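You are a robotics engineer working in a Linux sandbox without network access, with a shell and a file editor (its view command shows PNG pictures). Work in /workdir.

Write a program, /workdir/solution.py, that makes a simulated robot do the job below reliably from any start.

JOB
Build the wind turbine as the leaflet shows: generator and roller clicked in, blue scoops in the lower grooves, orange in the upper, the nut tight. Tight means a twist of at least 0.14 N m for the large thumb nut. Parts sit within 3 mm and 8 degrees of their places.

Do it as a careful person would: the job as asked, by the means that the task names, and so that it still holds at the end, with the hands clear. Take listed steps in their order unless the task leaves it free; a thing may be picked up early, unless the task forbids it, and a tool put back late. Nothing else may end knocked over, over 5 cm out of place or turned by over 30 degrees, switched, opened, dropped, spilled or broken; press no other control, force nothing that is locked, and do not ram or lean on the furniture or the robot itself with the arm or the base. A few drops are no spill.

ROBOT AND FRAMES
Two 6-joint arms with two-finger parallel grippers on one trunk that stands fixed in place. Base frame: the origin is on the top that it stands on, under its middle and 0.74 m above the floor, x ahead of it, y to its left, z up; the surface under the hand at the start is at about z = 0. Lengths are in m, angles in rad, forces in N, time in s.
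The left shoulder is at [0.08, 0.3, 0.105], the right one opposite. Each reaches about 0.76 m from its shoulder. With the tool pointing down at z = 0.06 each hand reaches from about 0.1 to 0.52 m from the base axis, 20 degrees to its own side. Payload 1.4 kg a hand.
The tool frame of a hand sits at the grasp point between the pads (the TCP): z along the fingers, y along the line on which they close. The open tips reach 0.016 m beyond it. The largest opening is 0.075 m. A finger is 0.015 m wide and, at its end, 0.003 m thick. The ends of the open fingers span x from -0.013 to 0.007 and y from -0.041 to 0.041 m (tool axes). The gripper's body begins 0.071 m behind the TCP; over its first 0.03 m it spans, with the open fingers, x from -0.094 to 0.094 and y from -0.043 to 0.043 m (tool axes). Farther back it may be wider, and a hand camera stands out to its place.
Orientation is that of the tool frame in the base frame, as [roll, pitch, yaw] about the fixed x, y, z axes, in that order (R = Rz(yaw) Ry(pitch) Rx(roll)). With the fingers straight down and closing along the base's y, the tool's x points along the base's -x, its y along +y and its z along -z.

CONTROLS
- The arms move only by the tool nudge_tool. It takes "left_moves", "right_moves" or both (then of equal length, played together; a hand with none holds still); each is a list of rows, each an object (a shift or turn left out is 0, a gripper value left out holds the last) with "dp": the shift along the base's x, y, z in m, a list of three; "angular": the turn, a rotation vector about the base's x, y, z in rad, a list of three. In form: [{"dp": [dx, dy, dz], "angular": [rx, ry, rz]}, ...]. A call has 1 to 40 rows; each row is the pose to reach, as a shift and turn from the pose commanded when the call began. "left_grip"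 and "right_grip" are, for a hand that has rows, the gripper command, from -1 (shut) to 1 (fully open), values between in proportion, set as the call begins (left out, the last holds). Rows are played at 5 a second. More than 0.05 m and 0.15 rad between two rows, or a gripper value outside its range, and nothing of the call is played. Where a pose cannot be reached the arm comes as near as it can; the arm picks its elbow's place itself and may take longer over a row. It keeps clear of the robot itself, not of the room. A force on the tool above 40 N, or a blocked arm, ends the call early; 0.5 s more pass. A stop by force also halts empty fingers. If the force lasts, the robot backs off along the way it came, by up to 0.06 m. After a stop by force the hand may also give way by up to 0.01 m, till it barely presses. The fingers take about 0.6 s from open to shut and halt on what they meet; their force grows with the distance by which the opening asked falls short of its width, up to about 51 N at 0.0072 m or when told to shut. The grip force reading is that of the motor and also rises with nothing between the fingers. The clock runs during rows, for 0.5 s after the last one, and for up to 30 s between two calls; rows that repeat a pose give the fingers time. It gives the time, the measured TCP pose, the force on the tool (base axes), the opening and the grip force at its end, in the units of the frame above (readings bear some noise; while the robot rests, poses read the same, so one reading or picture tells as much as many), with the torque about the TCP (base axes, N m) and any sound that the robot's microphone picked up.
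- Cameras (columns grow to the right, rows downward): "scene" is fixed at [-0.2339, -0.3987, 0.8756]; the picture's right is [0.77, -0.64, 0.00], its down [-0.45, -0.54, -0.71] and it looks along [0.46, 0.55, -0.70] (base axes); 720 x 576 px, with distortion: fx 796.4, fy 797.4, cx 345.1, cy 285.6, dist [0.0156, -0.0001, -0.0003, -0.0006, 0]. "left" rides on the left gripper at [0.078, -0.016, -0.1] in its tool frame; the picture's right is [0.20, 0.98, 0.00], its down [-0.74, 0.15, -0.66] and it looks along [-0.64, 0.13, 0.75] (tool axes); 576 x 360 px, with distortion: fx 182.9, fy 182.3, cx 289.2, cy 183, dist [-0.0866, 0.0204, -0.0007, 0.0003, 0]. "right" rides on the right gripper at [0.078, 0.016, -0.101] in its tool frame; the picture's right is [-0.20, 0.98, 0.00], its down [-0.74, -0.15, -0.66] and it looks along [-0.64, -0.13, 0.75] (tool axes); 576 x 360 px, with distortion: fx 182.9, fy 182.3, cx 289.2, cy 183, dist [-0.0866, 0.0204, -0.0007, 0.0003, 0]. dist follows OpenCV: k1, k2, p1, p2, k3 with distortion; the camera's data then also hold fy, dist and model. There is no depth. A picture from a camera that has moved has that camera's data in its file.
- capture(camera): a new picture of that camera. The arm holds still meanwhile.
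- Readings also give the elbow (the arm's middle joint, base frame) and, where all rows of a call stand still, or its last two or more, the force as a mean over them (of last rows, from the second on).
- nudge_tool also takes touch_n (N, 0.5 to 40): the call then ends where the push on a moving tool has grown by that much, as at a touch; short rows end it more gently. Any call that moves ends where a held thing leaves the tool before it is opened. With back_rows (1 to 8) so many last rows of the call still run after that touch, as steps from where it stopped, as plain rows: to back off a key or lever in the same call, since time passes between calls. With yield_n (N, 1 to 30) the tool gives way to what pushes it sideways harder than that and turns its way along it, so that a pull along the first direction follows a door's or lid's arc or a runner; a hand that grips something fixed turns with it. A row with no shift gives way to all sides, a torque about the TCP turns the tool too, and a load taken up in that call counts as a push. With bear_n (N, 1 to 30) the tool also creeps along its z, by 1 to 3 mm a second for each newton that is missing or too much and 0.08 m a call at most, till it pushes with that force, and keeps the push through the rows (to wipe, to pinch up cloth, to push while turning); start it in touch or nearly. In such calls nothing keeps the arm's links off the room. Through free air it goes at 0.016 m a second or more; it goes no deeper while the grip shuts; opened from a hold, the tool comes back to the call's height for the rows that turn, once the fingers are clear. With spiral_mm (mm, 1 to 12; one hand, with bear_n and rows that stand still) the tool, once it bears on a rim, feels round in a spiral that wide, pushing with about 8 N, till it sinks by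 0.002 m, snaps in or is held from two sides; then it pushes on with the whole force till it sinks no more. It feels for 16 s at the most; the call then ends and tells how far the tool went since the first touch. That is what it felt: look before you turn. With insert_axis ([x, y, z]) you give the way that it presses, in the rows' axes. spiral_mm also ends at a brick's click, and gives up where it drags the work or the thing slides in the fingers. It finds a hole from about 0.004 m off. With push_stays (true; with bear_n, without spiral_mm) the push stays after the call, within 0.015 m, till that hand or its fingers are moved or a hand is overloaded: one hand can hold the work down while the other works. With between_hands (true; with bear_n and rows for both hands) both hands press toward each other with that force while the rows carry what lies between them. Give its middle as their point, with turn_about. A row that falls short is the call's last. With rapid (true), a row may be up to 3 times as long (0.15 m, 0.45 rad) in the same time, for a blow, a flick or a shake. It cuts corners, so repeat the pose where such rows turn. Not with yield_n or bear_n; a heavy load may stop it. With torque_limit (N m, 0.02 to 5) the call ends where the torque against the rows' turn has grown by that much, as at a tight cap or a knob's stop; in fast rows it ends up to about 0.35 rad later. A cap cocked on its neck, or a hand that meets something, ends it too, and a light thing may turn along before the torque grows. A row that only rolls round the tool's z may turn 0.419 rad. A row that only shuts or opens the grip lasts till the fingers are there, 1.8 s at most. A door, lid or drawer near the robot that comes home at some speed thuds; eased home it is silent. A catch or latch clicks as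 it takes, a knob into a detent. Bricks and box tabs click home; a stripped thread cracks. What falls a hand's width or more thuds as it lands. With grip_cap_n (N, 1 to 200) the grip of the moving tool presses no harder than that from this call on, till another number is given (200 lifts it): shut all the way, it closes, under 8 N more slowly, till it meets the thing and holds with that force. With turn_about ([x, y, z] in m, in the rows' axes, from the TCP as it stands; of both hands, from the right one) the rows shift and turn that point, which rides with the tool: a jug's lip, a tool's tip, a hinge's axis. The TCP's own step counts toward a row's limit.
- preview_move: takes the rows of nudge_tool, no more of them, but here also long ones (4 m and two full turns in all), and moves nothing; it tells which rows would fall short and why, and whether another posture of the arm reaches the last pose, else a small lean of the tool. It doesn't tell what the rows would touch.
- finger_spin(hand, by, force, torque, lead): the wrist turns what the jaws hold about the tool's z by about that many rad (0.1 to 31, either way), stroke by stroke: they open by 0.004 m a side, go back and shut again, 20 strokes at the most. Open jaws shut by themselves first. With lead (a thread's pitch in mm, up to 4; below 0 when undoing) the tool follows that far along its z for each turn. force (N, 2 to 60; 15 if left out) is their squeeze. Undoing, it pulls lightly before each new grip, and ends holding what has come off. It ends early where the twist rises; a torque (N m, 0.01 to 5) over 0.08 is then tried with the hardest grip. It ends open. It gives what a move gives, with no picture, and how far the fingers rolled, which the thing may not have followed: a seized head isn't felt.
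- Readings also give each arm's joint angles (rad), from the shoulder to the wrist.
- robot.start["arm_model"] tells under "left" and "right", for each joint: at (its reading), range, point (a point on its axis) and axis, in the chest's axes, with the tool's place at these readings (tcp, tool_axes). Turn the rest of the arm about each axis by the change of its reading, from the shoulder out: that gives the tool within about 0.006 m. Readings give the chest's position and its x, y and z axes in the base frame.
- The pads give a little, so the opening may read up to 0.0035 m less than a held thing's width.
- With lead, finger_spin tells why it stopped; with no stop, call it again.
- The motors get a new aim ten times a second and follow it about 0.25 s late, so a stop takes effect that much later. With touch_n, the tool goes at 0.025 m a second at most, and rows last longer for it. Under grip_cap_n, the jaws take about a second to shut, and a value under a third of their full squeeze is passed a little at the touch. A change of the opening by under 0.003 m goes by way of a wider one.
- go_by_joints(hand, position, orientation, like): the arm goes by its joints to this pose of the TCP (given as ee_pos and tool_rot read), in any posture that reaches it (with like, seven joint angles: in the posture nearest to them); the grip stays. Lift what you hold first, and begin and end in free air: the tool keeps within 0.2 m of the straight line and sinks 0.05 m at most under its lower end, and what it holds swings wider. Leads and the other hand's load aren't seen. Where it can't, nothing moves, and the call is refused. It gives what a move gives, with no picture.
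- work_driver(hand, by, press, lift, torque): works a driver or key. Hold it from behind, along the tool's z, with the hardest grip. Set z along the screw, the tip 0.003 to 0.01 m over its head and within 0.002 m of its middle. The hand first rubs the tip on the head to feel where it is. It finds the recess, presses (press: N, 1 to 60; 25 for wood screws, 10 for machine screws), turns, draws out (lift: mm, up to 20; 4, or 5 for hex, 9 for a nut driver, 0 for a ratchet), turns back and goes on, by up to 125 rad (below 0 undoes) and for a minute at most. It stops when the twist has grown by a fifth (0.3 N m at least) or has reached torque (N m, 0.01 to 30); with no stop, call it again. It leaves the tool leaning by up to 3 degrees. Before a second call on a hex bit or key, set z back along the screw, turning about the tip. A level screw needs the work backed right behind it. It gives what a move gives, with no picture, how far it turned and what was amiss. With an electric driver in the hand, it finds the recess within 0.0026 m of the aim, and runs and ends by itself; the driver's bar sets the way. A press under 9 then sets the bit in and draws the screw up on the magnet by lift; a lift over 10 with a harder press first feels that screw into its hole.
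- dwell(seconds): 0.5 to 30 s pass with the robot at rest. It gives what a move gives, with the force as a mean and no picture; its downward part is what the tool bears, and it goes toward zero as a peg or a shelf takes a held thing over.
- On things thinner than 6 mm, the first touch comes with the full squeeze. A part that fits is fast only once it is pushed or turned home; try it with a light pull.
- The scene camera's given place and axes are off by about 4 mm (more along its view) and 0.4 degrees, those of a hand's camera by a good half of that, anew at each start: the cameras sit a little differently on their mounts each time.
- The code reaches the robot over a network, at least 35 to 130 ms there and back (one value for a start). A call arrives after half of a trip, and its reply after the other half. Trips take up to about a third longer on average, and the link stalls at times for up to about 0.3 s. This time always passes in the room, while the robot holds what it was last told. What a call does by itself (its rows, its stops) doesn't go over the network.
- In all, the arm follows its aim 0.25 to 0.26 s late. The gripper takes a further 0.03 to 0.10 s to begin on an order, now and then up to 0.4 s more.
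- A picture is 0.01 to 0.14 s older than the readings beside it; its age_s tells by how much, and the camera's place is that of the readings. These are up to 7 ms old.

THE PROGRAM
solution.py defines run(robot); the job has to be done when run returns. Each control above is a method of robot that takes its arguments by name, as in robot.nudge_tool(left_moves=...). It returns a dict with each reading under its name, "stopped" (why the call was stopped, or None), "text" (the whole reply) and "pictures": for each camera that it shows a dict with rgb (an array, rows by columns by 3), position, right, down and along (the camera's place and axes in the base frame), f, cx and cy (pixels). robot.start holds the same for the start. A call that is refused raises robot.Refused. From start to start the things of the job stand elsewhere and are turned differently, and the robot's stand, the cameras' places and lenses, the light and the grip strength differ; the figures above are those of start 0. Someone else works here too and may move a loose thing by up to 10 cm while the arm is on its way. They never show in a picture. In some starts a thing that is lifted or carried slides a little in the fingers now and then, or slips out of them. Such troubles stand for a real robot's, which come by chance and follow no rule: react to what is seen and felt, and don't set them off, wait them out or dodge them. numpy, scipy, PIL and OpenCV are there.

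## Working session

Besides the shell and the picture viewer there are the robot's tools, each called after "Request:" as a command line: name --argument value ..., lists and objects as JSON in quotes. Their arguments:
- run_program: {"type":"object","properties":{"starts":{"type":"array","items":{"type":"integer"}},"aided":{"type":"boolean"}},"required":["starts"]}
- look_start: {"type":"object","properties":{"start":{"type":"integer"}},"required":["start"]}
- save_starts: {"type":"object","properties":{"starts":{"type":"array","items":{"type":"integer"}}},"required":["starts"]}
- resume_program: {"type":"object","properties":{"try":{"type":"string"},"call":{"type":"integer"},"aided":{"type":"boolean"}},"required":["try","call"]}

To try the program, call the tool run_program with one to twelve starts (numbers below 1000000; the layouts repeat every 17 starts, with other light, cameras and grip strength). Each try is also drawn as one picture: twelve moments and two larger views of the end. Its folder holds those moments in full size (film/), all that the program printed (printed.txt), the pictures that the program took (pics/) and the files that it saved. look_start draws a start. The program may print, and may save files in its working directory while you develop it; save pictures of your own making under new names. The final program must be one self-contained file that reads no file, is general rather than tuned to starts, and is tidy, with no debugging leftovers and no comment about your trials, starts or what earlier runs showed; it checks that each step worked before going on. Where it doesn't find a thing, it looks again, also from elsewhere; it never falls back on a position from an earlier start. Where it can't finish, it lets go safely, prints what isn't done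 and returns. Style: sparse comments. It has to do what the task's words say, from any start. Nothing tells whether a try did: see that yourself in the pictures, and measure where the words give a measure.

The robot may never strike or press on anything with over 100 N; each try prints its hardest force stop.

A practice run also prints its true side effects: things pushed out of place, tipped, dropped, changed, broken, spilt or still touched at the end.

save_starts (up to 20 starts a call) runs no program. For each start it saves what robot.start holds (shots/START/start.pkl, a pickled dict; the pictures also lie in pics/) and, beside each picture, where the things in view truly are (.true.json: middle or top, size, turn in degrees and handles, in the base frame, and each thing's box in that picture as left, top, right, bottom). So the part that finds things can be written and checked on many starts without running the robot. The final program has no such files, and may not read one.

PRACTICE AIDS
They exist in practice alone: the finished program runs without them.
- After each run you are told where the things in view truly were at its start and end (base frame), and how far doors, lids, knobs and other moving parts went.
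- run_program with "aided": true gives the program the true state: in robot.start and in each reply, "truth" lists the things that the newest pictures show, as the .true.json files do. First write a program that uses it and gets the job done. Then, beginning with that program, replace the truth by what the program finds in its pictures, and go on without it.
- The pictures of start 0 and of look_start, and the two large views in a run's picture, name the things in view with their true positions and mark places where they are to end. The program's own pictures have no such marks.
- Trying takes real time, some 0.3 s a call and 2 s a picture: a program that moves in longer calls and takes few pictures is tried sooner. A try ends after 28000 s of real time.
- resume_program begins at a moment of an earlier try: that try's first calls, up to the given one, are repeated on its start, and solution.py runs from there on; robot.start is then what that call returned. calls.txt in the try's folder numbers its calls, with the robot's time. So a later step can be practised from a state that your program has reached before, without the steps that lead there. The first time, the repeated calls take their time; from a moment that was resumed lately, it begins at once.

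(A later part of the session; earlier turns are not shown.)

Request:
run_program --starts '[8025,8026,8027,8028,8029,8030,8031,8032,8033,8034,8038,8040]'

```text
start 8025: the program ran to its end; ended at 1019 s after 739 calls; force stops 0; side effects: none; picture: runs/092_start8025/film.png
truly, at the start (base frame, m): ball bearing middle [0.272, 0.067, 0.004], turned -53.0 degrees; drive wheel middle [0.157, 0.029, 0.007], turned -38.0 degrees; rotor plate middle [0.414, 0.321, 0.028], turned -73.0 degrees; blue scoop middle [0.185, -0.063, 0.026], turned 15.0 degrees; blue scoop middle [0.37, -0.075, 0.026], turned 123.0 degrees; blue scoop middle [0.264, 0.256, 0.026], turned -3.0 degrees; rotor plate middle [0.457, 0.149, 0.028], turned -160.0 degrees; orange scoop middle [0.273, 0.338, 0.026], turned -44.0 degrees; orange scoop middle [0.212, -0.116, 0.026], turned 49.0 degrees; orange scoop middle [0.442, -0.079, 0.026], turned 136.0 degrees; rotor disc middle [0.208, 0.442, 0.007], turned 156.0 degrees; generator middle [0.132, -0.116, 0.018], turned -60.0 degrees; drive roller middle [0.391, 0.009, 0.006], turned -84.0 degrees; large thumb nut middle [0.453, -0.003, 0.008], turned -56.0 degrees; axle keeper middle [0.395, -0.32, 0.005], turned -90.0 degrees; axle keeper middle [0.395, -0.26, 0.005], turned -90.0 degrees
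truly, at the end (base frame, m): rotor plate middle [0.345, 0.175, 0.086], turned -92.0 degrees; blue scoop middle [0.353, 0.145, 0.087], turned -91.0 degrees; blue scoop middle [0.316, 0.183, 0.087], turned 150.0 degrees; rotor plate middle [0.345, 0.175, 0.142], turned -152.0 degrees; orange scoop middle [0.376, 0.166, 0.143], turned -34.0 degrees; orange scoop middle [0.323, 0.153, 0.143], turned -152.0 degrees; rotor disc middle [0.345, 0.175, 0.177], turned 43.0 degrees; generator middle [0.345, 0.14, 0.034], turned 72.0 degrees; large thumb nut middle [0.345, 0.175, 0.192], turned 10.0 degrees; roof panel middle [0.485, -0.688, 0.014], turned -90.0 degrees; buggy chassis middle [0.455, -0.51, 0.028], turned -90.0 degrees; wheel axle middle [0.285, -0.31, 0.022], turned -90.0 degrees; axle keeper middle [0.395, -0.32, 0.005], turned -90.0 degrees; wheel axle middle [0.285, -0.23, 0.022], turned -90.0 degrees
Trying again: the disc is not where it was.

start 8026: the program ran to its end; ended at 1042 s after 742 calls; force stops 0; side effects: none; picture: runs/092_start8026/film.png
truly, at the start (base frame, m): ball bearing middle [0.453, 0.048, 0.004], turned -138.0 degrees; drive wheel middle [0.301, 0.447, 0.007], turned 47.0 degrees; rotor plate middle [0.43, 0.562, 0.028], turned 43.0 degrees; blue scoop middle [0.215, 0.33, 0.026], turned -89.0 degrees; blue scoop middle [0.299, 0.136, 0.026], turned -77.0 degrees; blue scoop middle [0.243, 0.107, 0.026], turned 19.0 degrees; rotor plate middle [0.447, 0.313, 0.028], turned 71.0 degrees; orange scoop middle [0.186, 0.186, 0.026], turned -130.0 degrees; orange scoop middle [0.356, 0.008, 0.026], turned 7.0 degrees; orange scoop middle [0.225, -0.073, 0.026], turned -73.0 degrees; rotor disc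 middle [0.148, 0.512, 0.007], turned -154.0 degrees; generator middle [0.386, 0.423, 0.018], turned 70.0 degrees; drive roller middle [0.235, 0.19, 0.006], turned -129.0 degrees; large thumb nut middle [0.392, 0.088, 0.008], turned -149.0 degrees; axle keeper middle [0.395, -0.22, 0.005], turned -90.0 degrees; buggy chassis middle [0.455, -0.41, 0.028], turned -90.0 degrees
truly, at the end (base frame, m): rotor plate middle [0.345, 0.275, 0.086], turned 29.0 degrees; blue scoop middle [0.315, 0.282, 0.087], turned 149.0 degrees; blue scoop middle [0.354, 0.245, 0.087], turned -91.0 degrees; rotor plate middle [0.345, 0.275, 0.142], turned 89.0 degrees; orange scoop middle [0.324, 0.252, 0.143], turned -151.0 degrees; orange scoop middle [0.376, 0.267, 0.143], turned -29.0 degrees; rotor disc middle [0.345, 0.275, 0.177], turned 119.0 degrees; generator middle [0.345, 0.24, 0.034], turned 10.0 degrees; large thumb nut middle [0.345, 0.275, 0.192], turned -79.0 degrees; roof panel middle [0.485, -0.588, 0.014], turned -90.0 degrees

start 8027: the program ran to its end; ended at 1453 s after 1041 calls; force stops 0; side effects: none; picture: runs/092_start8027/film.png
truly, at the start (base frame, m): ball bearing middle [0.404, -0.166, 0.004], turned -41.0 degrees; drive wheel middle [0.229, 0.172, 0.007], turned 137.0 degrees; rotor plate middle [0.365, 0.173, 0.028], turned 131.0 degrees; blue scoop middle [0.087, 0.132, 0.026], turned 87.0 degrees; blue scoop middle [0.163, -0.138, 0.026], turned 25.0 degrees; blue scoop middle [0.256, -0.133, 0.026], turned -145.0 degrees; rotor plate middle [0.429, 0.001, 0.028], turned 94.0 degrees; orange scoop middle [0.375, -0.102, 0.026], turned -122.0 degrees; orange scoop middle [0.094, -0.032, 0.026], turned -33.0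 degrees; orange scoop middle [0.38, -0.264, 0.026], turned -168.0 degrees; rotor disc middle [0.247, 0.341, 0.007], turned 22.0 degrees; generator middle [0.484, -0.263, 0.018], turned 86.0 degrees; drive roller middle [0.155, -0.065, 0.006], turned 120.0 degrees; large thumb nut middle [0.32, -0.121, 0.008], turned 35.0 degrees; solar battery middle [0.421, -0.368, 0.011], turned 90.0 degrees; bumper middle [0.345, -0.355, 0.007], turned -90.0 degrees
truly, at the end (base frame, m): rotor plate middle [0.295, 0.025, 0.086], turned 151.0 degrees; blue scoop middle [0.265, 0.032, 0.087], turned 149.0 degrees; rotor plate middle [0.295, 0.025, 0.142], turned 93.0 degrees; orange scoop middle [0.275, 0.001, 0.143], turned -149.0 degrees; orange scoop middle [0.285, 0.054, 0.143], turned 93.0 degrees; rotor disc middle [0.295, 0.025, 0.177], turned -95.0 degrees; large thumb nut middle [0.295, 0.025, 0.192], turned 63.0 degrees; wheel axle middle [0.235, -0.46, 0.022], turned -90.0 degrees; buggy chassis middle [0.405, -0.66, 0.028], turned -90.0 degrees; axle keeper middle [0.345, -0.47, 0.005], turned -90.0 degrees; wheel axle middle [0.235, -0.38, 0.022], turned -90.0 degrees; axle keeper middle [0.345, -0.41, 0.005], turned -90.0 degrees; roof panel middle [0.435, -0.838, 0.014], turned -90.0 degrees; twin cell holder middle [0.44, -0.46, 0.009], turned -90.0 degrees; bumper middle [0.345, -0.355, 0.007], turned -90.0 degrees; solar battery middle [0.421, -0.368, 0.011], turned 90.0 degrees
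Trying again: the blue did not go in.
Trying again: a pose is out of reach.

start 8028: the program ran to its end; ended at 1242 s after 841 calls; force stops 0; side effects: none; picture: runs/092_start8028/film.png
truly, at the start (base frame, m): ball bearing middle [0.192, -0.059, 0.004], turned 53.0 degrees; drive wheel middle [0.185, 0.156, 0.007], turned 130.0 degrees; rotor plate middle [0.409, 0.326, 0.028], turned -81.0 degrees; blue scoop middle [0.337, -0.17, 0.026], turned -66.0 degrees; blue scoop middle [0.412, -0.088, 0.026], turned -44.0 degrees; blue scoop middle [0.252, -0.058, 0.026], turned -81.0 degrees; rotor plate middle [0.412, 0.022, 0.028], turned 92.0 degrees; orange scoop middle [0.162, 0.019, 0.026], turned -74.0 degrees; orange scoop middle [0.18, -0.229, 0.026], turned 62.0 degrees; rotor disc middle [0.249, 0.373, 0.007], turned -26.0 degrees; generator middle [0.274, 0.251, 0.018], turned 140.0 degrees; drive roller middle [0.05, -0.064, 0.006], turned 10.0 degrees; large thumb nut middle [0.368, 0.153, 0.008], turned -60.0 degrees; solar battery middle [0.421, -0.318, 0.011], turned 90.0 degrees; bumper middle [0.345, -0.305, 0.007], turned -90.0 degrees; cell rest middle [0.445, -0.318, 0.003], turned -90.0 degrees
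truly, at the end (base frame, m): rotor plate middle [0.295, 0.075, 0.086], turned -89.0 degrees; blue scoop middle [0.264, 0.081, 0.087], turned 148.0 degrees; blue scoop middle [0.305, 0.045, 0.087], turned -88.0 degrees; rotor plate middle [0.295, 0.075, 0.142], turned 91.0 degrees; orange scoop middle [0.274, 0.052, 0.143], turned -150.0 degrees; orange scoop middle [0.286, 0.105, 0.143], turned 92.0 degrees; rotor disc middle [0.295, 0.075, 0.177], turned -111.0 degrees; generator middle [0.295, 0.04, 0.034], turned 138.0 degrees; large thumb nut middle [0.295, 0.075, 0.192], turned 50.0 degrees; buggy chassis middle [0.405, -0.61, 0.028], turned -90.0 degrees; wheel axle middle [0.235, -0.41, 0.022], turned -90.0 degrees; roof panel middle [0.435, -0.788, 0.014], turned -90.0 degrees; twin cell holder middle [0.44, -0.41, 0.009], turned -90.0 degrees; buggy leaflet middle [0.594, -0.61, 0.133], turned -90.0 degrees; bumper middle [0.345, -0.305, 0.007], turned -90.0 degrees; solar battery middle [0.421, -0.318, 0.011], turned 90.0 degrees
Trying again: the generator is not where it was.

start 8029: the program ran to its end; ended at 1084 s after 822 calls; force stops 0; side effects: none; picture: runs/092_start8029/film.png
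truly, at the start (base frame, m): ball bearing middle [0.409, -0.06, 0.004], turned 112.0 degrees; drive wheel middle [0.34, 0.242, 0.007], turned 34.0 degrees; rotor plate middle [0.475, 0.213, 0.028], turned -90.0 degrees; blue scoop middle [0.191, 0.121, 0.026], turned -56.0 degrees; blue scoop middle [0.285, -0.135, 0.026], turned 180.0 degrees; blue scoop middle [0.293, -0.08, 0.026], turned 140.0 degrees; rotor plate middle [0.46, 0.074, 0.028], turned 36.0 degrees; orange scoop middle [0.265, -0.198, 0.026], turned 124.0 degrees; orange scoop middle [0.143, -0.109, 0.026], turned 52.0 degrees; orange scoop middle [0.236, -0.024, 0.026], turned -28.0 degrees; rotor disc middle [0.383, 0.388, 0.007], turned -58.0 degrees; generator middle [0.257, 0.035, 0.018], turned 121.0 degrees; drive roller middle [0.499, -0.077, 0.006], turned -137.0 degrees; large thumb nut middle [0.368, -0.214, 0.008], turned -47.0 degrees; bumper middle [0.395, -0.305, 0.007], turned -90.0 degrees; axle keeper middle [0.395, -0.36, 0.005], turned -90.0 degrees
truly, at the end (base frame, m): rotor plate middle [0.345, 0.075, 0.086], turned -90.0 degrees; blue scoop middle [0.354, 0.045, 0.087], turned -91.0 degrees; blue scoop middle [0.315, 0.082, 0.087], turned 149.0 degrees; rotor plate middle [0.345, 0.075, 0.142], turned 90.0 degrees; orange scoop middle [0.324, 0.053, 0.143], turned -150.0 degrees; orange scoop middle [0.336, 0.105, 0.143], turned 89.0 degrees; orange scoop middle [0.376, 0.068, 0.143], turned -30.0 degrees; rotor disc middle [0.345, 0.075, 0.177], turned -119.0 degrees; generator middle [0.345, 0.04, 0.034], turned 61.0 degrees; large thumb nut middle [0.345, 0.075, 0.192], turned 23.0 degrees; buggy chassis middle [0.455, -0.61, 0.028], turned -90.0 degrees;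 axle keeper middle [0.395, -0.42, 0.005], turned -90.0 degrees; roof panel middle [0.485, -0.788, 0.014], turned -90.0 degrees; twin cell holder middle [0.49, -0.41, 0.009], turned -90.0 degrees
Trying again: the plate is not where it was.

start 8030: the program ran to its end; ended at 1100 s after 833 calls; force stops 0; side effects: none; picture: runs/092_start8030/film.png
truly, at the start (base frame, m): ball bearing middle [0.366, -0.088, 0.004], turned -1.0 degrees; drive wheel middle [0.233, 0.041, 0.007], turned 48.0 degrees; rotor plate middle [0.458, 0.365, 0.028], turned 109.0 degrees; blue scoop middle [0.259, 0.329, 0.026], turned 103.0 degrees; blue scoop middle [0.237, 0.265, 0.026], turned 38.0 degrees; blue scoop middle [0.223, 0.153, 0.026], turned -127.0 degrees; rotor plate middle [0.473, 0.187, 0.028], turned -88.0 degrees; orange scoop middle [0.178, -0.149, 0.026], turned -68.0 degrees; orange scoop middle [0.469, 0.037, 0.026], turned 120.0 degrees; orange scoop middle [0.412, 0.012, 0.026], turned 79.0 degrees; rotor disc middle [0.181, 0.463, 0.007], turned 124.0 degrees; generator middle [0.176, 0.282, 0.018], turned -62.0 degrees; drive roller middle [0.309, 0.252, 0.006], turned -118.0 degrees; large thumb nut middle [0.41, -0.152, 0.008], turned 164.0 degrees; axle keeper middle [0.395, -0.32, 0.005], turned -90.0 degrees; axle keeper middle [0.395, -0.26, 0.005], turned -90.0 degrees
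truly, at the end (base frame, m): rotor plate middle [0.345, 0.175, 0.142], turned 88.0 degrees; blue scoop middle [0.354, 0.145, 0.087], turned -92.0 degrees; blue scoop middle [0.315, 0.183, 0.087], turned 148.0 degrees; rotor plate middle [0.345, 0.175, 0.086], turned -92.0 degrees; orange scoop middle [0.323, 0.153, 0.143], turned -153.0 degrees; rotor disc middle [0.345, 0.175, 0.177], turned 24.0 degrees; generator middle [0.345, 0.14, 0.034], turned -158.0 degrees; large thumb nut middle [0.345, 0.175, 0.192], turned -91.0 degrees; roof panel middle [0.485, -0.688, 0.014], turned -90.0 degrees; buggy chassis middle [0.455, -0.51, 0.028], turned -90.0 degrees; wheel axle middle [0.285, -0.31, 0.022], turned -90.0 degrees; axle keeper middle [0.395, -0.32, 0.005], turned -90.0 degrees

start 8031: the program ran to its end; ended at 1085 s after 794 calls; force stops 0; side effects: none; picture: runs/092_start8031/film.png
truly, at the start (base frame, m): ball bearing middle [0.21, -0.041, 0.004], turned 156.0 degrees; drive wheel middle [0.215, 0.314, 0.007], turned 29.0 degrees; rotor plate middle [0.202, 0.055, 0.028], turned 88.0 degrees; blue scoop middle [0.461, -0.098, 0.026], turned -180.0 degrees; blue scoop middle [0.145, -0.205, 0.026], turned 165.0 degrees; blue scoop middle [0.414, -0.174, 0.026], turned -62.0 degrees; rotor plate middle [0.446, 0.337, 0.028], turned -70.0 degrees; orange scoop middle [0.306, -0.023, 0.026], turned -118.0 degrees; orange scoop middle [0.26, -0.08, 0.026], turned 162.0 degrees; orange scoop middle [0.399, -0.116, 0.026], turned -112.0 degrees; rotor disc middle [0.23, 0.498, 0.007], turned 46.0 degrees; generator middle [0.403, -0.044, 0.018], turned 19.0 degrees; drive roller middle [0.283, -0.161, 0.006], turned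 -69.0 degrees; large thumb nut middle [0.429, 0.011, 0.008], turned 53.0 degrees; axle keeper middle [0.395, -0.31, 0.005], turned -90.0 degrees; bumper middle [0.395, -0.255, 0.007], turned -90.0 degrees
truly, at the end (base frame, m): rotor plate middle [0.345, 0.125, 0.142], turned 91.0 degrees; blue scoop middle [0.315, 0.132, 0.087], turned 150.0 degrees; blue scoop middle [0.355, 0.095, 0.087], turned -91.0 degrees; rotor plate middle [0.345, 0.125, 0.086], turned -89.0 degrees; orange scoop middle [0.324, 0.102, 0.143], turned -150.0 degrees; orange scoop middle [0.336, 0.155, 0.143], turned 91.0 degrees; rotor disc middle [0.345, 0.125, 0.177], turned -36.0 degrees; generator middle [0.345, 0.09, 0.034], turned 32.0 degrees; large thumb nut middle [0.345, 0.125, 0.192], turned 80.0 degrees; buggy chassis middle [0.455, -0.56, 0.028], turned -90.0 degrees; roof panel middle [0.485, -0.738, 0.014], turned -90.0 degrees; wheel axle middle [0.285, -0.36, 0.022], turned -90.0 degrees; axle keeper middle [0.395, -0.37, 0.005], turned -90.0 degrees; wheel axle middle [0.285, -0.28, 0.022], turned -90.0 degrees

start 8032: the program ran to its end; ended at 1124 s after 774 calls; force stops 0; side effects: none; picture: runs/092_start8032/film.png
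truly, at the start (base frame, m): ball bearing middle [0.466, 0.047, 0.004], turned -176.0 degrees; drive wheel middle [0.2, 0.172, 0.007], turned -72.0 degrees; rotor plate middle [0.427, 0.401, 0.028], turned -154.0 degrees; blue scoop middle [0.202, -0.145, 0.026], turned 13.0 degrees; blue scoop middle [0.173, 0.102, 0.026], turned 101.0 degrees; blue scoop middle [0.262, -0.064, 0.026], turned -81.0 degrees; rotor plate middle [0.479, 0.254, 0.028], turned -89.0 degrees; orange scoop middle [0.274, 0.225, 0.026], turned 162.0 degrees; orange scoop middle [0.279, 0.051, 0.026], turned -86.0 degrees; orange scoop middle [0.553, -0.094, 0.026], turned 75.0 degrees; rotor disc middle [0.26, 0.584, 0.007], turned 95.0 degrees; generator middle [0.219, 0.271, 0.018], turned -64.0 degrees; drive roller middle [0.434, -0.032, 0.006], turned 81.0 degrees; large thumb nut middle [0.373, 0.057, 0.008], turned -9.0 degrees; axle keeper middle [0.395, -0.27, 0.005], turned -90.0 degrees; axle keeper middle [0.395, -0.21, 0.005], turned -90.0 degrees
truly, at the end (base frame, m): rotor plate middle [0.345, 0.225, 0.086], turned 146.0 degrees; blue scoop middle [0.352, 0.194, 0.087], turned -92.0 degrees; blue scoop middle [0.316, 0.234, 0.087], turned 147.0 degrees; rotor plate middle [0.345, 0.225, 0.142], turned -155.0 degrees; orange scoop middle [0.322, 0.204, 0.143], turned -155.0 degrees; orange scoop middle [0.375, 0.215, 0.143], turned -34.0 degrees; rotor disc middle [0.345, 0.225, 0.177], turned 29.0 degrees; generator middle [0.345, 0.19, 0.034], turned -147.0 degrees; large thumb nut middle [0.345, 0.225, 0.192], turned 57.0 degrees; roof panel middle [0.485, -0.638, 0.014], turned -90.0 degrees; buggy chassis middle [0.455, -0.46, 0.028], turned -90.0 degrees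; wheel axle middle [0.285, -0.26, 0.022], turned -90.0 degrees

start 8033: the program ran to its end; ended at 1261 s after 905 calls; force stops 0; side effects: none; picture: runs/092_start8033/film.png
truly, at the start (base frame, m): ball bearing middle [0.045, -0.144, 0.004], turned -17.0 degrees; drive wheel middle [0.301, 0.207, 0.007], turned 81.0 degrees; rotor plate middle [0.201, -0.018, 0.028], turned -133.0 degrees; blue scoop middle [0.184, -0.154, 0.026], turned -151.0 degrees; blue scoop middle [0.43, 0.15, 0.026], turned 175.0 degrees; blue scoop middle [0.371, -0.174, 0.026], turned -178.0 degrees; rotor plate middle [0.471, 0.041, 0.028], turned -95.0 degrees; orange scoop middle [0.431, -0.159, 0.026], turned -163.0 degrees; orange scoop middle [0.324, -0.267, 0.026], turned 76.0 degrees; rotor disc middle [0.462, 0.359, 0.007], turned 175.0 degrees; generator middle [0.203, 0.192, 0.018], turned -117.0 degrees; drive roller middle [0.447, -0.216, 0.006], turned 164.0 degrees; large thumb nut middle [0.355, -0.078, 0.008], turned 43.0 degrees; bumper middle [0.395, -0.305, 0.007], turned -90.0 degrees; axle keeper middle [0.395, -0.36, 0.005], turned -90.0 degrees; solar battery middle [0.471, -0.318, 0.011], turned 90.0 degrees
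truly, at the end (base frame, m): rotor plate middle [0.345, 0.075, 0.142], turned -148.0 degrees; blue scoop middle [0.354, 0.044, 0.087], turned -93.0 degrees; blue scoop middle [0.314, 0.082, 0.087], turned 146.0 degrees; rotor plate middle [0.345, 0.075, 0.086], turned -91.0 degrees; orange scoop middle [0.325, 0.051, 0.143], turned -150.0 degrees; orange scoop middle [0.335, 0.104, 0.143], turned 92.0 degrees; rotor disc middle [0.345, 0.075, 0.177], turned 153.0 degrees; generator middle [0.345, 0.04, 0.034], turned -165.0 degrees; large thumb nut middle [0.345, 0.075, 0.192], turned 93.0 degrees; wheel axle middle [0.285, -0.41, 0.022], turned -90.0 degrees; buggy chassis middle [0.455, -0.61, 0.028], turned -90.0 degrees; axle keeper middle [0.395, -0.42, 0.005], turned -90.0 degrees; wheel axle middle [0.285, -0.33, 0.022], turned -90.0 degrees; roof panel middle [0.485, -0.788, 0.014], turned -90.0 degrees; twin cell holder middle [0.49, -0.41, 0.009], turned -90.0 degrees; bumper middle [0.395, -0.305, 0.007], turned -90.0 degrees

start 8034: the program ran to its end; ended at 1095 s after 811 calls; force stops 0; side effects: none; picture: runs/092_start8034/film.png
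truly, at the start (base frame, m): drive wheel middle [0.216, 0.35, 0.007], turned -20.0 degrees; rotor plate middle [0.359, 0.274, 0.028], turned -18.0 degrees; blue scoop middle [0.419, -0.044, 0.026], turned 16.0 degrees; blue scoop middle [0.264, -0.007, 0.026], turned 111.0 degrees; blue scoop middle [0.305, -0.087, 0.026], turned -70.0 degrees; rotor plate middle [0.154, 0.062, 0.028], turned 143.0 degrees; orange scoop middle [0.391, -0.167, 0.026], turned 158.0 degrees; orange scoop middle [0.203, 0.191, 0.026], turned -178.0 degrees; orange scoop middle [0.276, -0.168, 0.026], turned -106.0 degrees; rotor disc middle [0.337, 0.47, 0.007], turned 152.0 degrees; generator middle [0.254, -0.097, 0.018], turned -101.0 degrees; drive roller middle [0.453, -0.089, 0.006], turned -58.0 degrees; large thumb nut middle [0.398, 0.117, 0.008], turned 33.0 degrees; solar battery middle [0.421, -0.268, 0.011], turned 90.0 degrees; axle keeper middle [0.345, -0.31, 0.005], turned -90.0 degrees; cell rest middle [0.445, -0.268, 0.003], turned -90.0 degrees
truly, at the end (base frame, m): rotor plate middle [0.295, 0.125, 0.142], turned -31.0 degrees; blue scoop middle [0.265, 0.132, 0.087], turned 149.0 degrees; blue scoop middle [0.303, 0.095, 0.087], turned -91.0 degrees; rotor plate middle [0.295, 0.125, 0.086], turned 149.0 degrees; orange scoop middle [0.273, 0.102, 0.143], turned -152.0 degrees; orange scoop middle [0.287, 0.155, 0.143], turned 91.0 degrees; orange scoop middle [0.326, 0.118, 0.143], turned -30.0 degrees; rotor disc middle [0.295, 0.125, 0.177], turned 88.0 degrees; generator middle [0.295, 0.09, 0.034], turned 7.0 degrees; large thumb nut middle [0.295, 0.125, 0.192], turned 127.0 degrees; buggy chassis middle [0.405, -0.56, 0.028], turned -90.0 degrees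; roof panel middle [0.435, -0.738, 0.014], turned -90.0 degrees; wheel axle middle [0.235, -0.28, 0.022], turned -90.0 degrees; buggy leaflet middle [0.594, -0.56, 0.133], turned -90.0 degrees; axle keeper middle [0.345, -0.31, 0.005], turned -90.0 degrees

start 8038: the program ran to its end; ended at 1129 s after 796 calls; force stops 0; side effects: none; picture: runs/092_start8038/film.png
truly, at the start (base frame, m): ball bearing middle [0.418, -0.199, 0.004], turned -91.0 degrees; drive wheel middle [0.239, 0.244, 0.007], turned 17.0 degrees; rotor plate middle [0.413, 0.257, 0.028], turned -92.0 degrees; blue scoop middle [0.076, -0.03, 0.026], turned -94.0 degrees; blue scoop middle [0.131, -0.001, 0.026], turned -60.0 degrees; blue scoop middle [0.232, -0.066, 0.026], turned -56.0 degrees; rotor plate middle [0.421, 0.119, 0.028], turned -90.0 degrees; orange scoop middle [0.336, -0.106, 0.026], turned -120.0 degrees; orange scoop middle [0.222, 0.05, 0.026], turned -149.0 degrees; orange scoop middle [0.204, 0.128, 0.026], turned 99.0 degrees; rotor disc middle [0.222, 0.364, 0.007], turned 26.0 degrees; generator middle [0.07, 0.077, 0.018], turned -138.0 degrees; drive roller middle [0.155, 0.212, 0.006], turned 68.0 degrees; large thumb nut middle [0.434, -0.077, 0.008], turned 84.0 degrees; solar battery middle [0.421, -0.268, 0.011], turned 90.0 degrees; axle keeper middle [0.345, -0.31, 0.005], turned -90.0 degrees
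truly, at the end (base frame, m): rotor plate middle [0.295, 0.125, 0.142], turned -150.0 degrees; blue scoop middle [0.305, 0.095, 0.087], turned -90.0 degrees; blue scoop middle [0.265, 0.131, 0.087], turned 151.0 degrees; rotor plate middle [0.295, 0.125, 0.086], turned -89.0 degrees; orange scoop middle [0.326, 0.117, 0.143], turned -31.0 degrees; orange scoop middle [0.274, 0.102, 0.143], turned -151.0 degrees; orange scoop middle [0.286, 0.155, 0.143], turned 90.0 degrees; rotor disc middle [0.295, 0.125, 0.177], turned -50.0 degrees; generator middle [0.295, 0.09, 0.034], turned -124.0 degrees; large thumb nut middle [0.295, 0.125, 0.192], turned 122.0 degrees; buggy chassis middle [0.405, -0.56, 0.028], turned -90.0 degrees; roof panel middle [0.435, -0.738, 0.014], turned -90.0 degrees; wheel axle middle [0.235, -0.28, 0.022], turned -90.0 degrees; buggy leaflet middle [0.594, -0.56, 0.133], turned -90.0 degrees; twin cell holder middle [0.44, -0.36, 0.009], turned -90.0 degrees
Trying again: the generator is not where it was.

start 8040: the program ran to its end; ended at 1106 s after 815 calls; force stops 0; side effects: none; picture: runs/092_start8040/film.png
truly, at the start (base frame, m): ball bearing middle [0.208, 0.478, 0.004], turned -49.0 degrees; drive wheel middle [0.44, 0.743, 0.007], turned -159.0 degrees; rotor plate middle [0.438, 0.615, 0.028], turned -87.0 degrees; blue scoop middle [0.366, 0.33, 0.026], turned -96.0 degrees; blue scoop middle [0.292, 0.329, 0.026], turned -30.0 degrees; blue scoop middle [0.444, 0.318, 0.026], turned -82.0 degrees; rotor plate middle [0.48, 0.49, 0.028], turned -87.0 degrees; orange scoop middle [0.307, 0.378, 0.026], turned 29.0 degrees; orange scoop middle [0.269, 0.217, 0.026], turned 30.0 degrees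; orange scoop middle [0.431, 0.166, 0.026], turned -49.0 degrees; rotor disc middle [0.168, 0.655, 0.007], turned -27.0 degrees; generator middle [0.161, 0.381, 0.018], turned -114.0 degrees; drive roller middle [0.133, 0.165, 0.006], turned 36.0 degrees; large thumb nut middle [0.331, 0.227, 0.008], turned 137.0 degrees; buggy chassis middle [0.455, -0.21, 0.028], turned -90.0 degrees; roof panel middle [0.485, -0.388, 0.014], turned -90.0 degrees
truly, at the end (base frame, m): rotor plate middle [0.345, 0.475, 0.142], turned -150.0 degrees; blue scoop middle [0.356, 0.445, 0.087], turned -88.0 degrees; blue scoop middle [0.314, 0.481, 0.087], turned 151.0 degrees; rotor plate middle [0.345, 0.475, 0.086], turned -88.0 degrees; orange scoop middle [0.324, 0.453, 0.143], turned -150.0 degrees; orange scoop middle [0.376, 0.468, 0.143], turned -30.0 degrees; rotor disc middle [0.345, 0.475, 0.177], turned -68.0 degrees; generator middle [0.345, 0.44, 0.034], turned 126.0 degrees; large thumb nut middle [0.345, 0.475, 0.192], turned -129.0 degrees
```

```bash
cd /workdir && cmp solution.py tmp/built_092.py && echo same && python3 -m py_compile solution.py && wc -l solution.py && grep -nE "open\(|imwrite|np\.save|pickle|truth|\.save\(" solution.py; grep -nE "^import|^from" solution.py; ls -d runs/092* | head -20; ls runs/092_start8027; cat runs/092_start8027/printed.txt | head -60
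```

```text
same
2258 solution.py
2:import collections
3:import contextlib
4:import functools
5:import itertools
7:import cv2
8:import numpy as np
9:from scipy.sparse.csgraph import dijkstra
10:from scipy.spatial import ConvexHull
11:from scipy.spatial.distance import cdist
12:from scipy.spatial.transform import Rotation
runs/092_start8025
runs/092_start8026
runs/092_start8027
runs/092_start8028
runs/092_start8029
runs/092_start8030
runs/092_start8031
runs/092_start8032
runs/092_start8033
runs/092_start8034
runs/092_start8038
runs/092_start8040
calls.txt
film
film.png
pics
printed.txt
solution.py
Trying again: the blue did not go in.
Trying again: a pose is out of reach.
```

```bash
cd /workdir && grep -n "#" solution.py | head -80; for d in runs/092_*; do echo "== $d"; cat $d/printed.txt | tail -8; done
```

```text
19:# ---------------------------------------------------------------- geometry
111:# -------------------------------------------------------------- kinematics
167:# ------------------------------------------------------------------ shapes
355:    # The surroundings, in the frame of the turbine's base.
359:    # The robot.
393:# ------------------------------------------------------------------ vision
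527:        # Coloured things are told by their hue, as their own shadows would pass for steps in brightness.
539:        # Hues beyond the expected two are cut off: from grey to orange is the same step as from blue to grey.
572:        # A whole outline may lie a little off or look a little too wide; that is eliminated here.
671:# ---------------------------------------------------------- the arm's body
766:# ----------------------------------------------------------- finding parts
770:# Per kind: the paint that gives it away, that patch's height, a radius within it and radii beyond it (mm).
775:# Leans at which a part may come to rest after a fall (degrees).
982:# ------------------------------------------------------------- moving arms
1244:# Tries at a route: its margin, how fast that grows from a cramped end, and how many postures are scattered.
1249:# ------------------------------------------------------------ the workplace
1252:# How far edges are sought from where they are expected, round by round (pixels).
1359:                    # Among the other kit's parts, a fallen one can't be told apart.
1485:# --------------------------------------------------------- choosing grasps
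1487:# Width between the pads and height of the finger tips on the part (mm); squeeze (N); leans of the hand (degrees),
1488:# the best first; and leans that are good enough to move the part on the table.
1716:# ---------------------------------------------------------- handling parts
1817:    # From this low, the bearing's seal is seen too flatly to tell whether it is still there.
1887:# ---------------------------------------------------------------- building
1891:# The leaflet's steps: kind, and height of the part's foot (mm).
1894:# Where a part is tried next if it comes down on the rim: along the pads and across them (mm).
2054:            # A part that slips out right over its seat mostly drops into it; the next look tells.
== runs/092_start8025
Trying again: the disc is not where it was.
== runs/092_start8026
== runs/092_start8027
Trying again: the blue did not go in.
Trying again: a pose is out of reach.
== runs/092_start8028
Trying again: the generator is not where it was.
== runs/092_start8029
Trying again: the plate is not where it was.
== runs/092_start8030
== runs/092_start8031
== runs/092_start8032
== runs/092_start8033
== runs/092_start8034
== runs/092_start8038
Trying again: the generator is not where it was.
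== runs/092_start8040
```

View /workdir/runs/092_start8027/film.png

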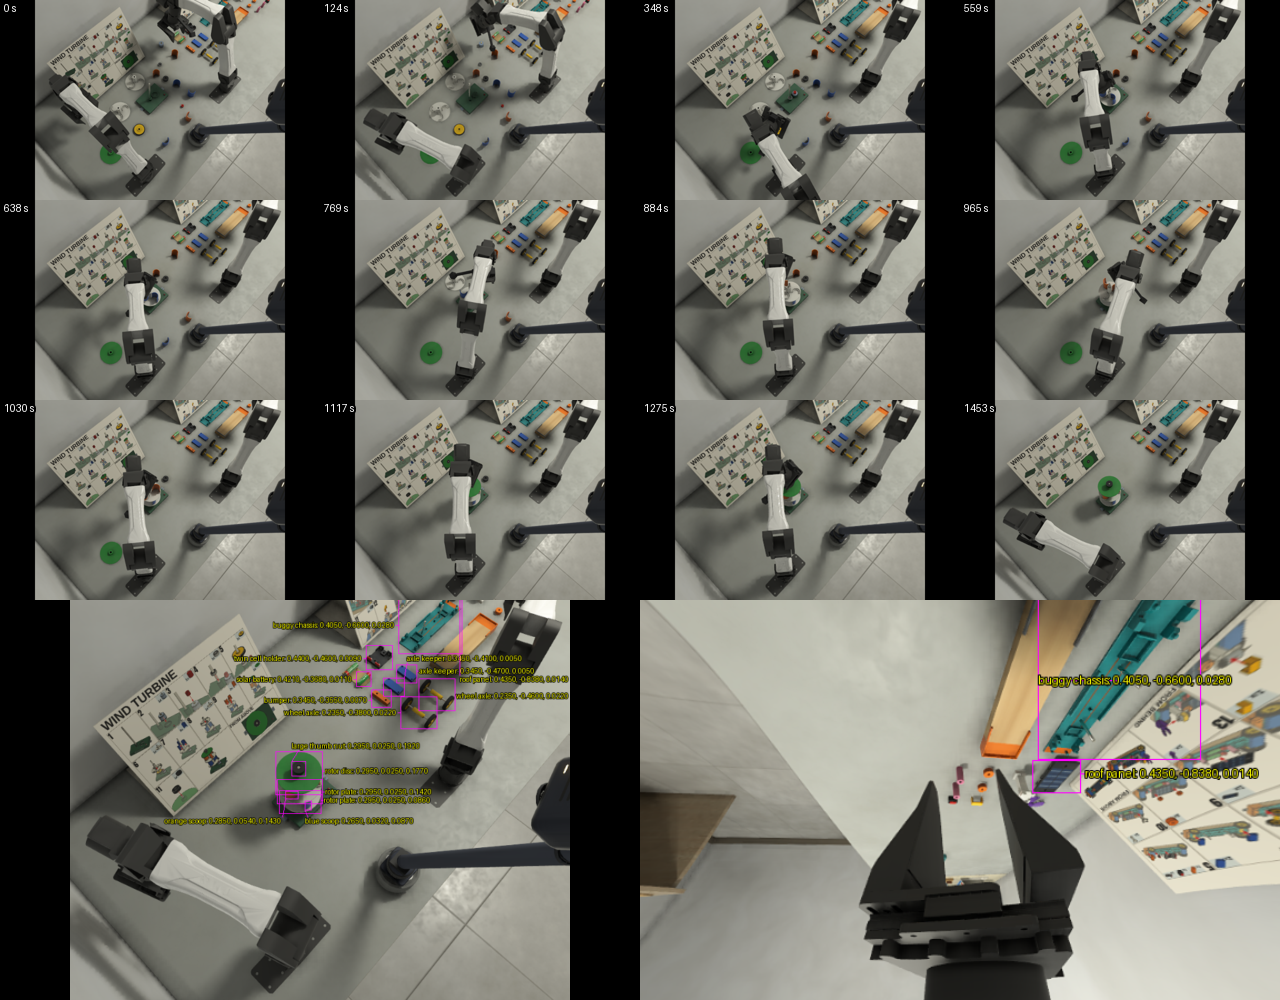

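View /workdir/runs/092_start8040/film.png

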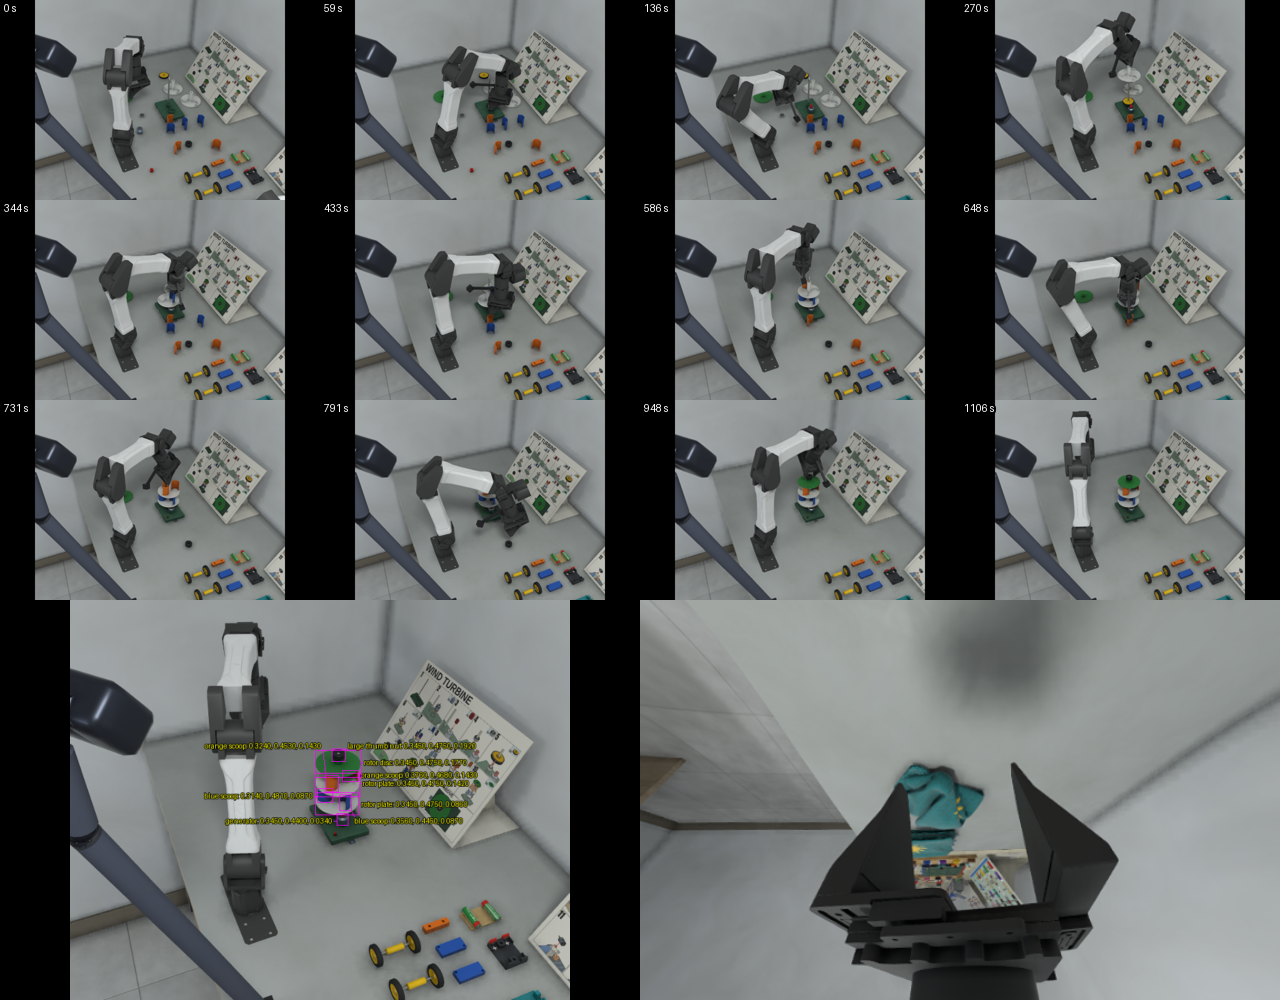

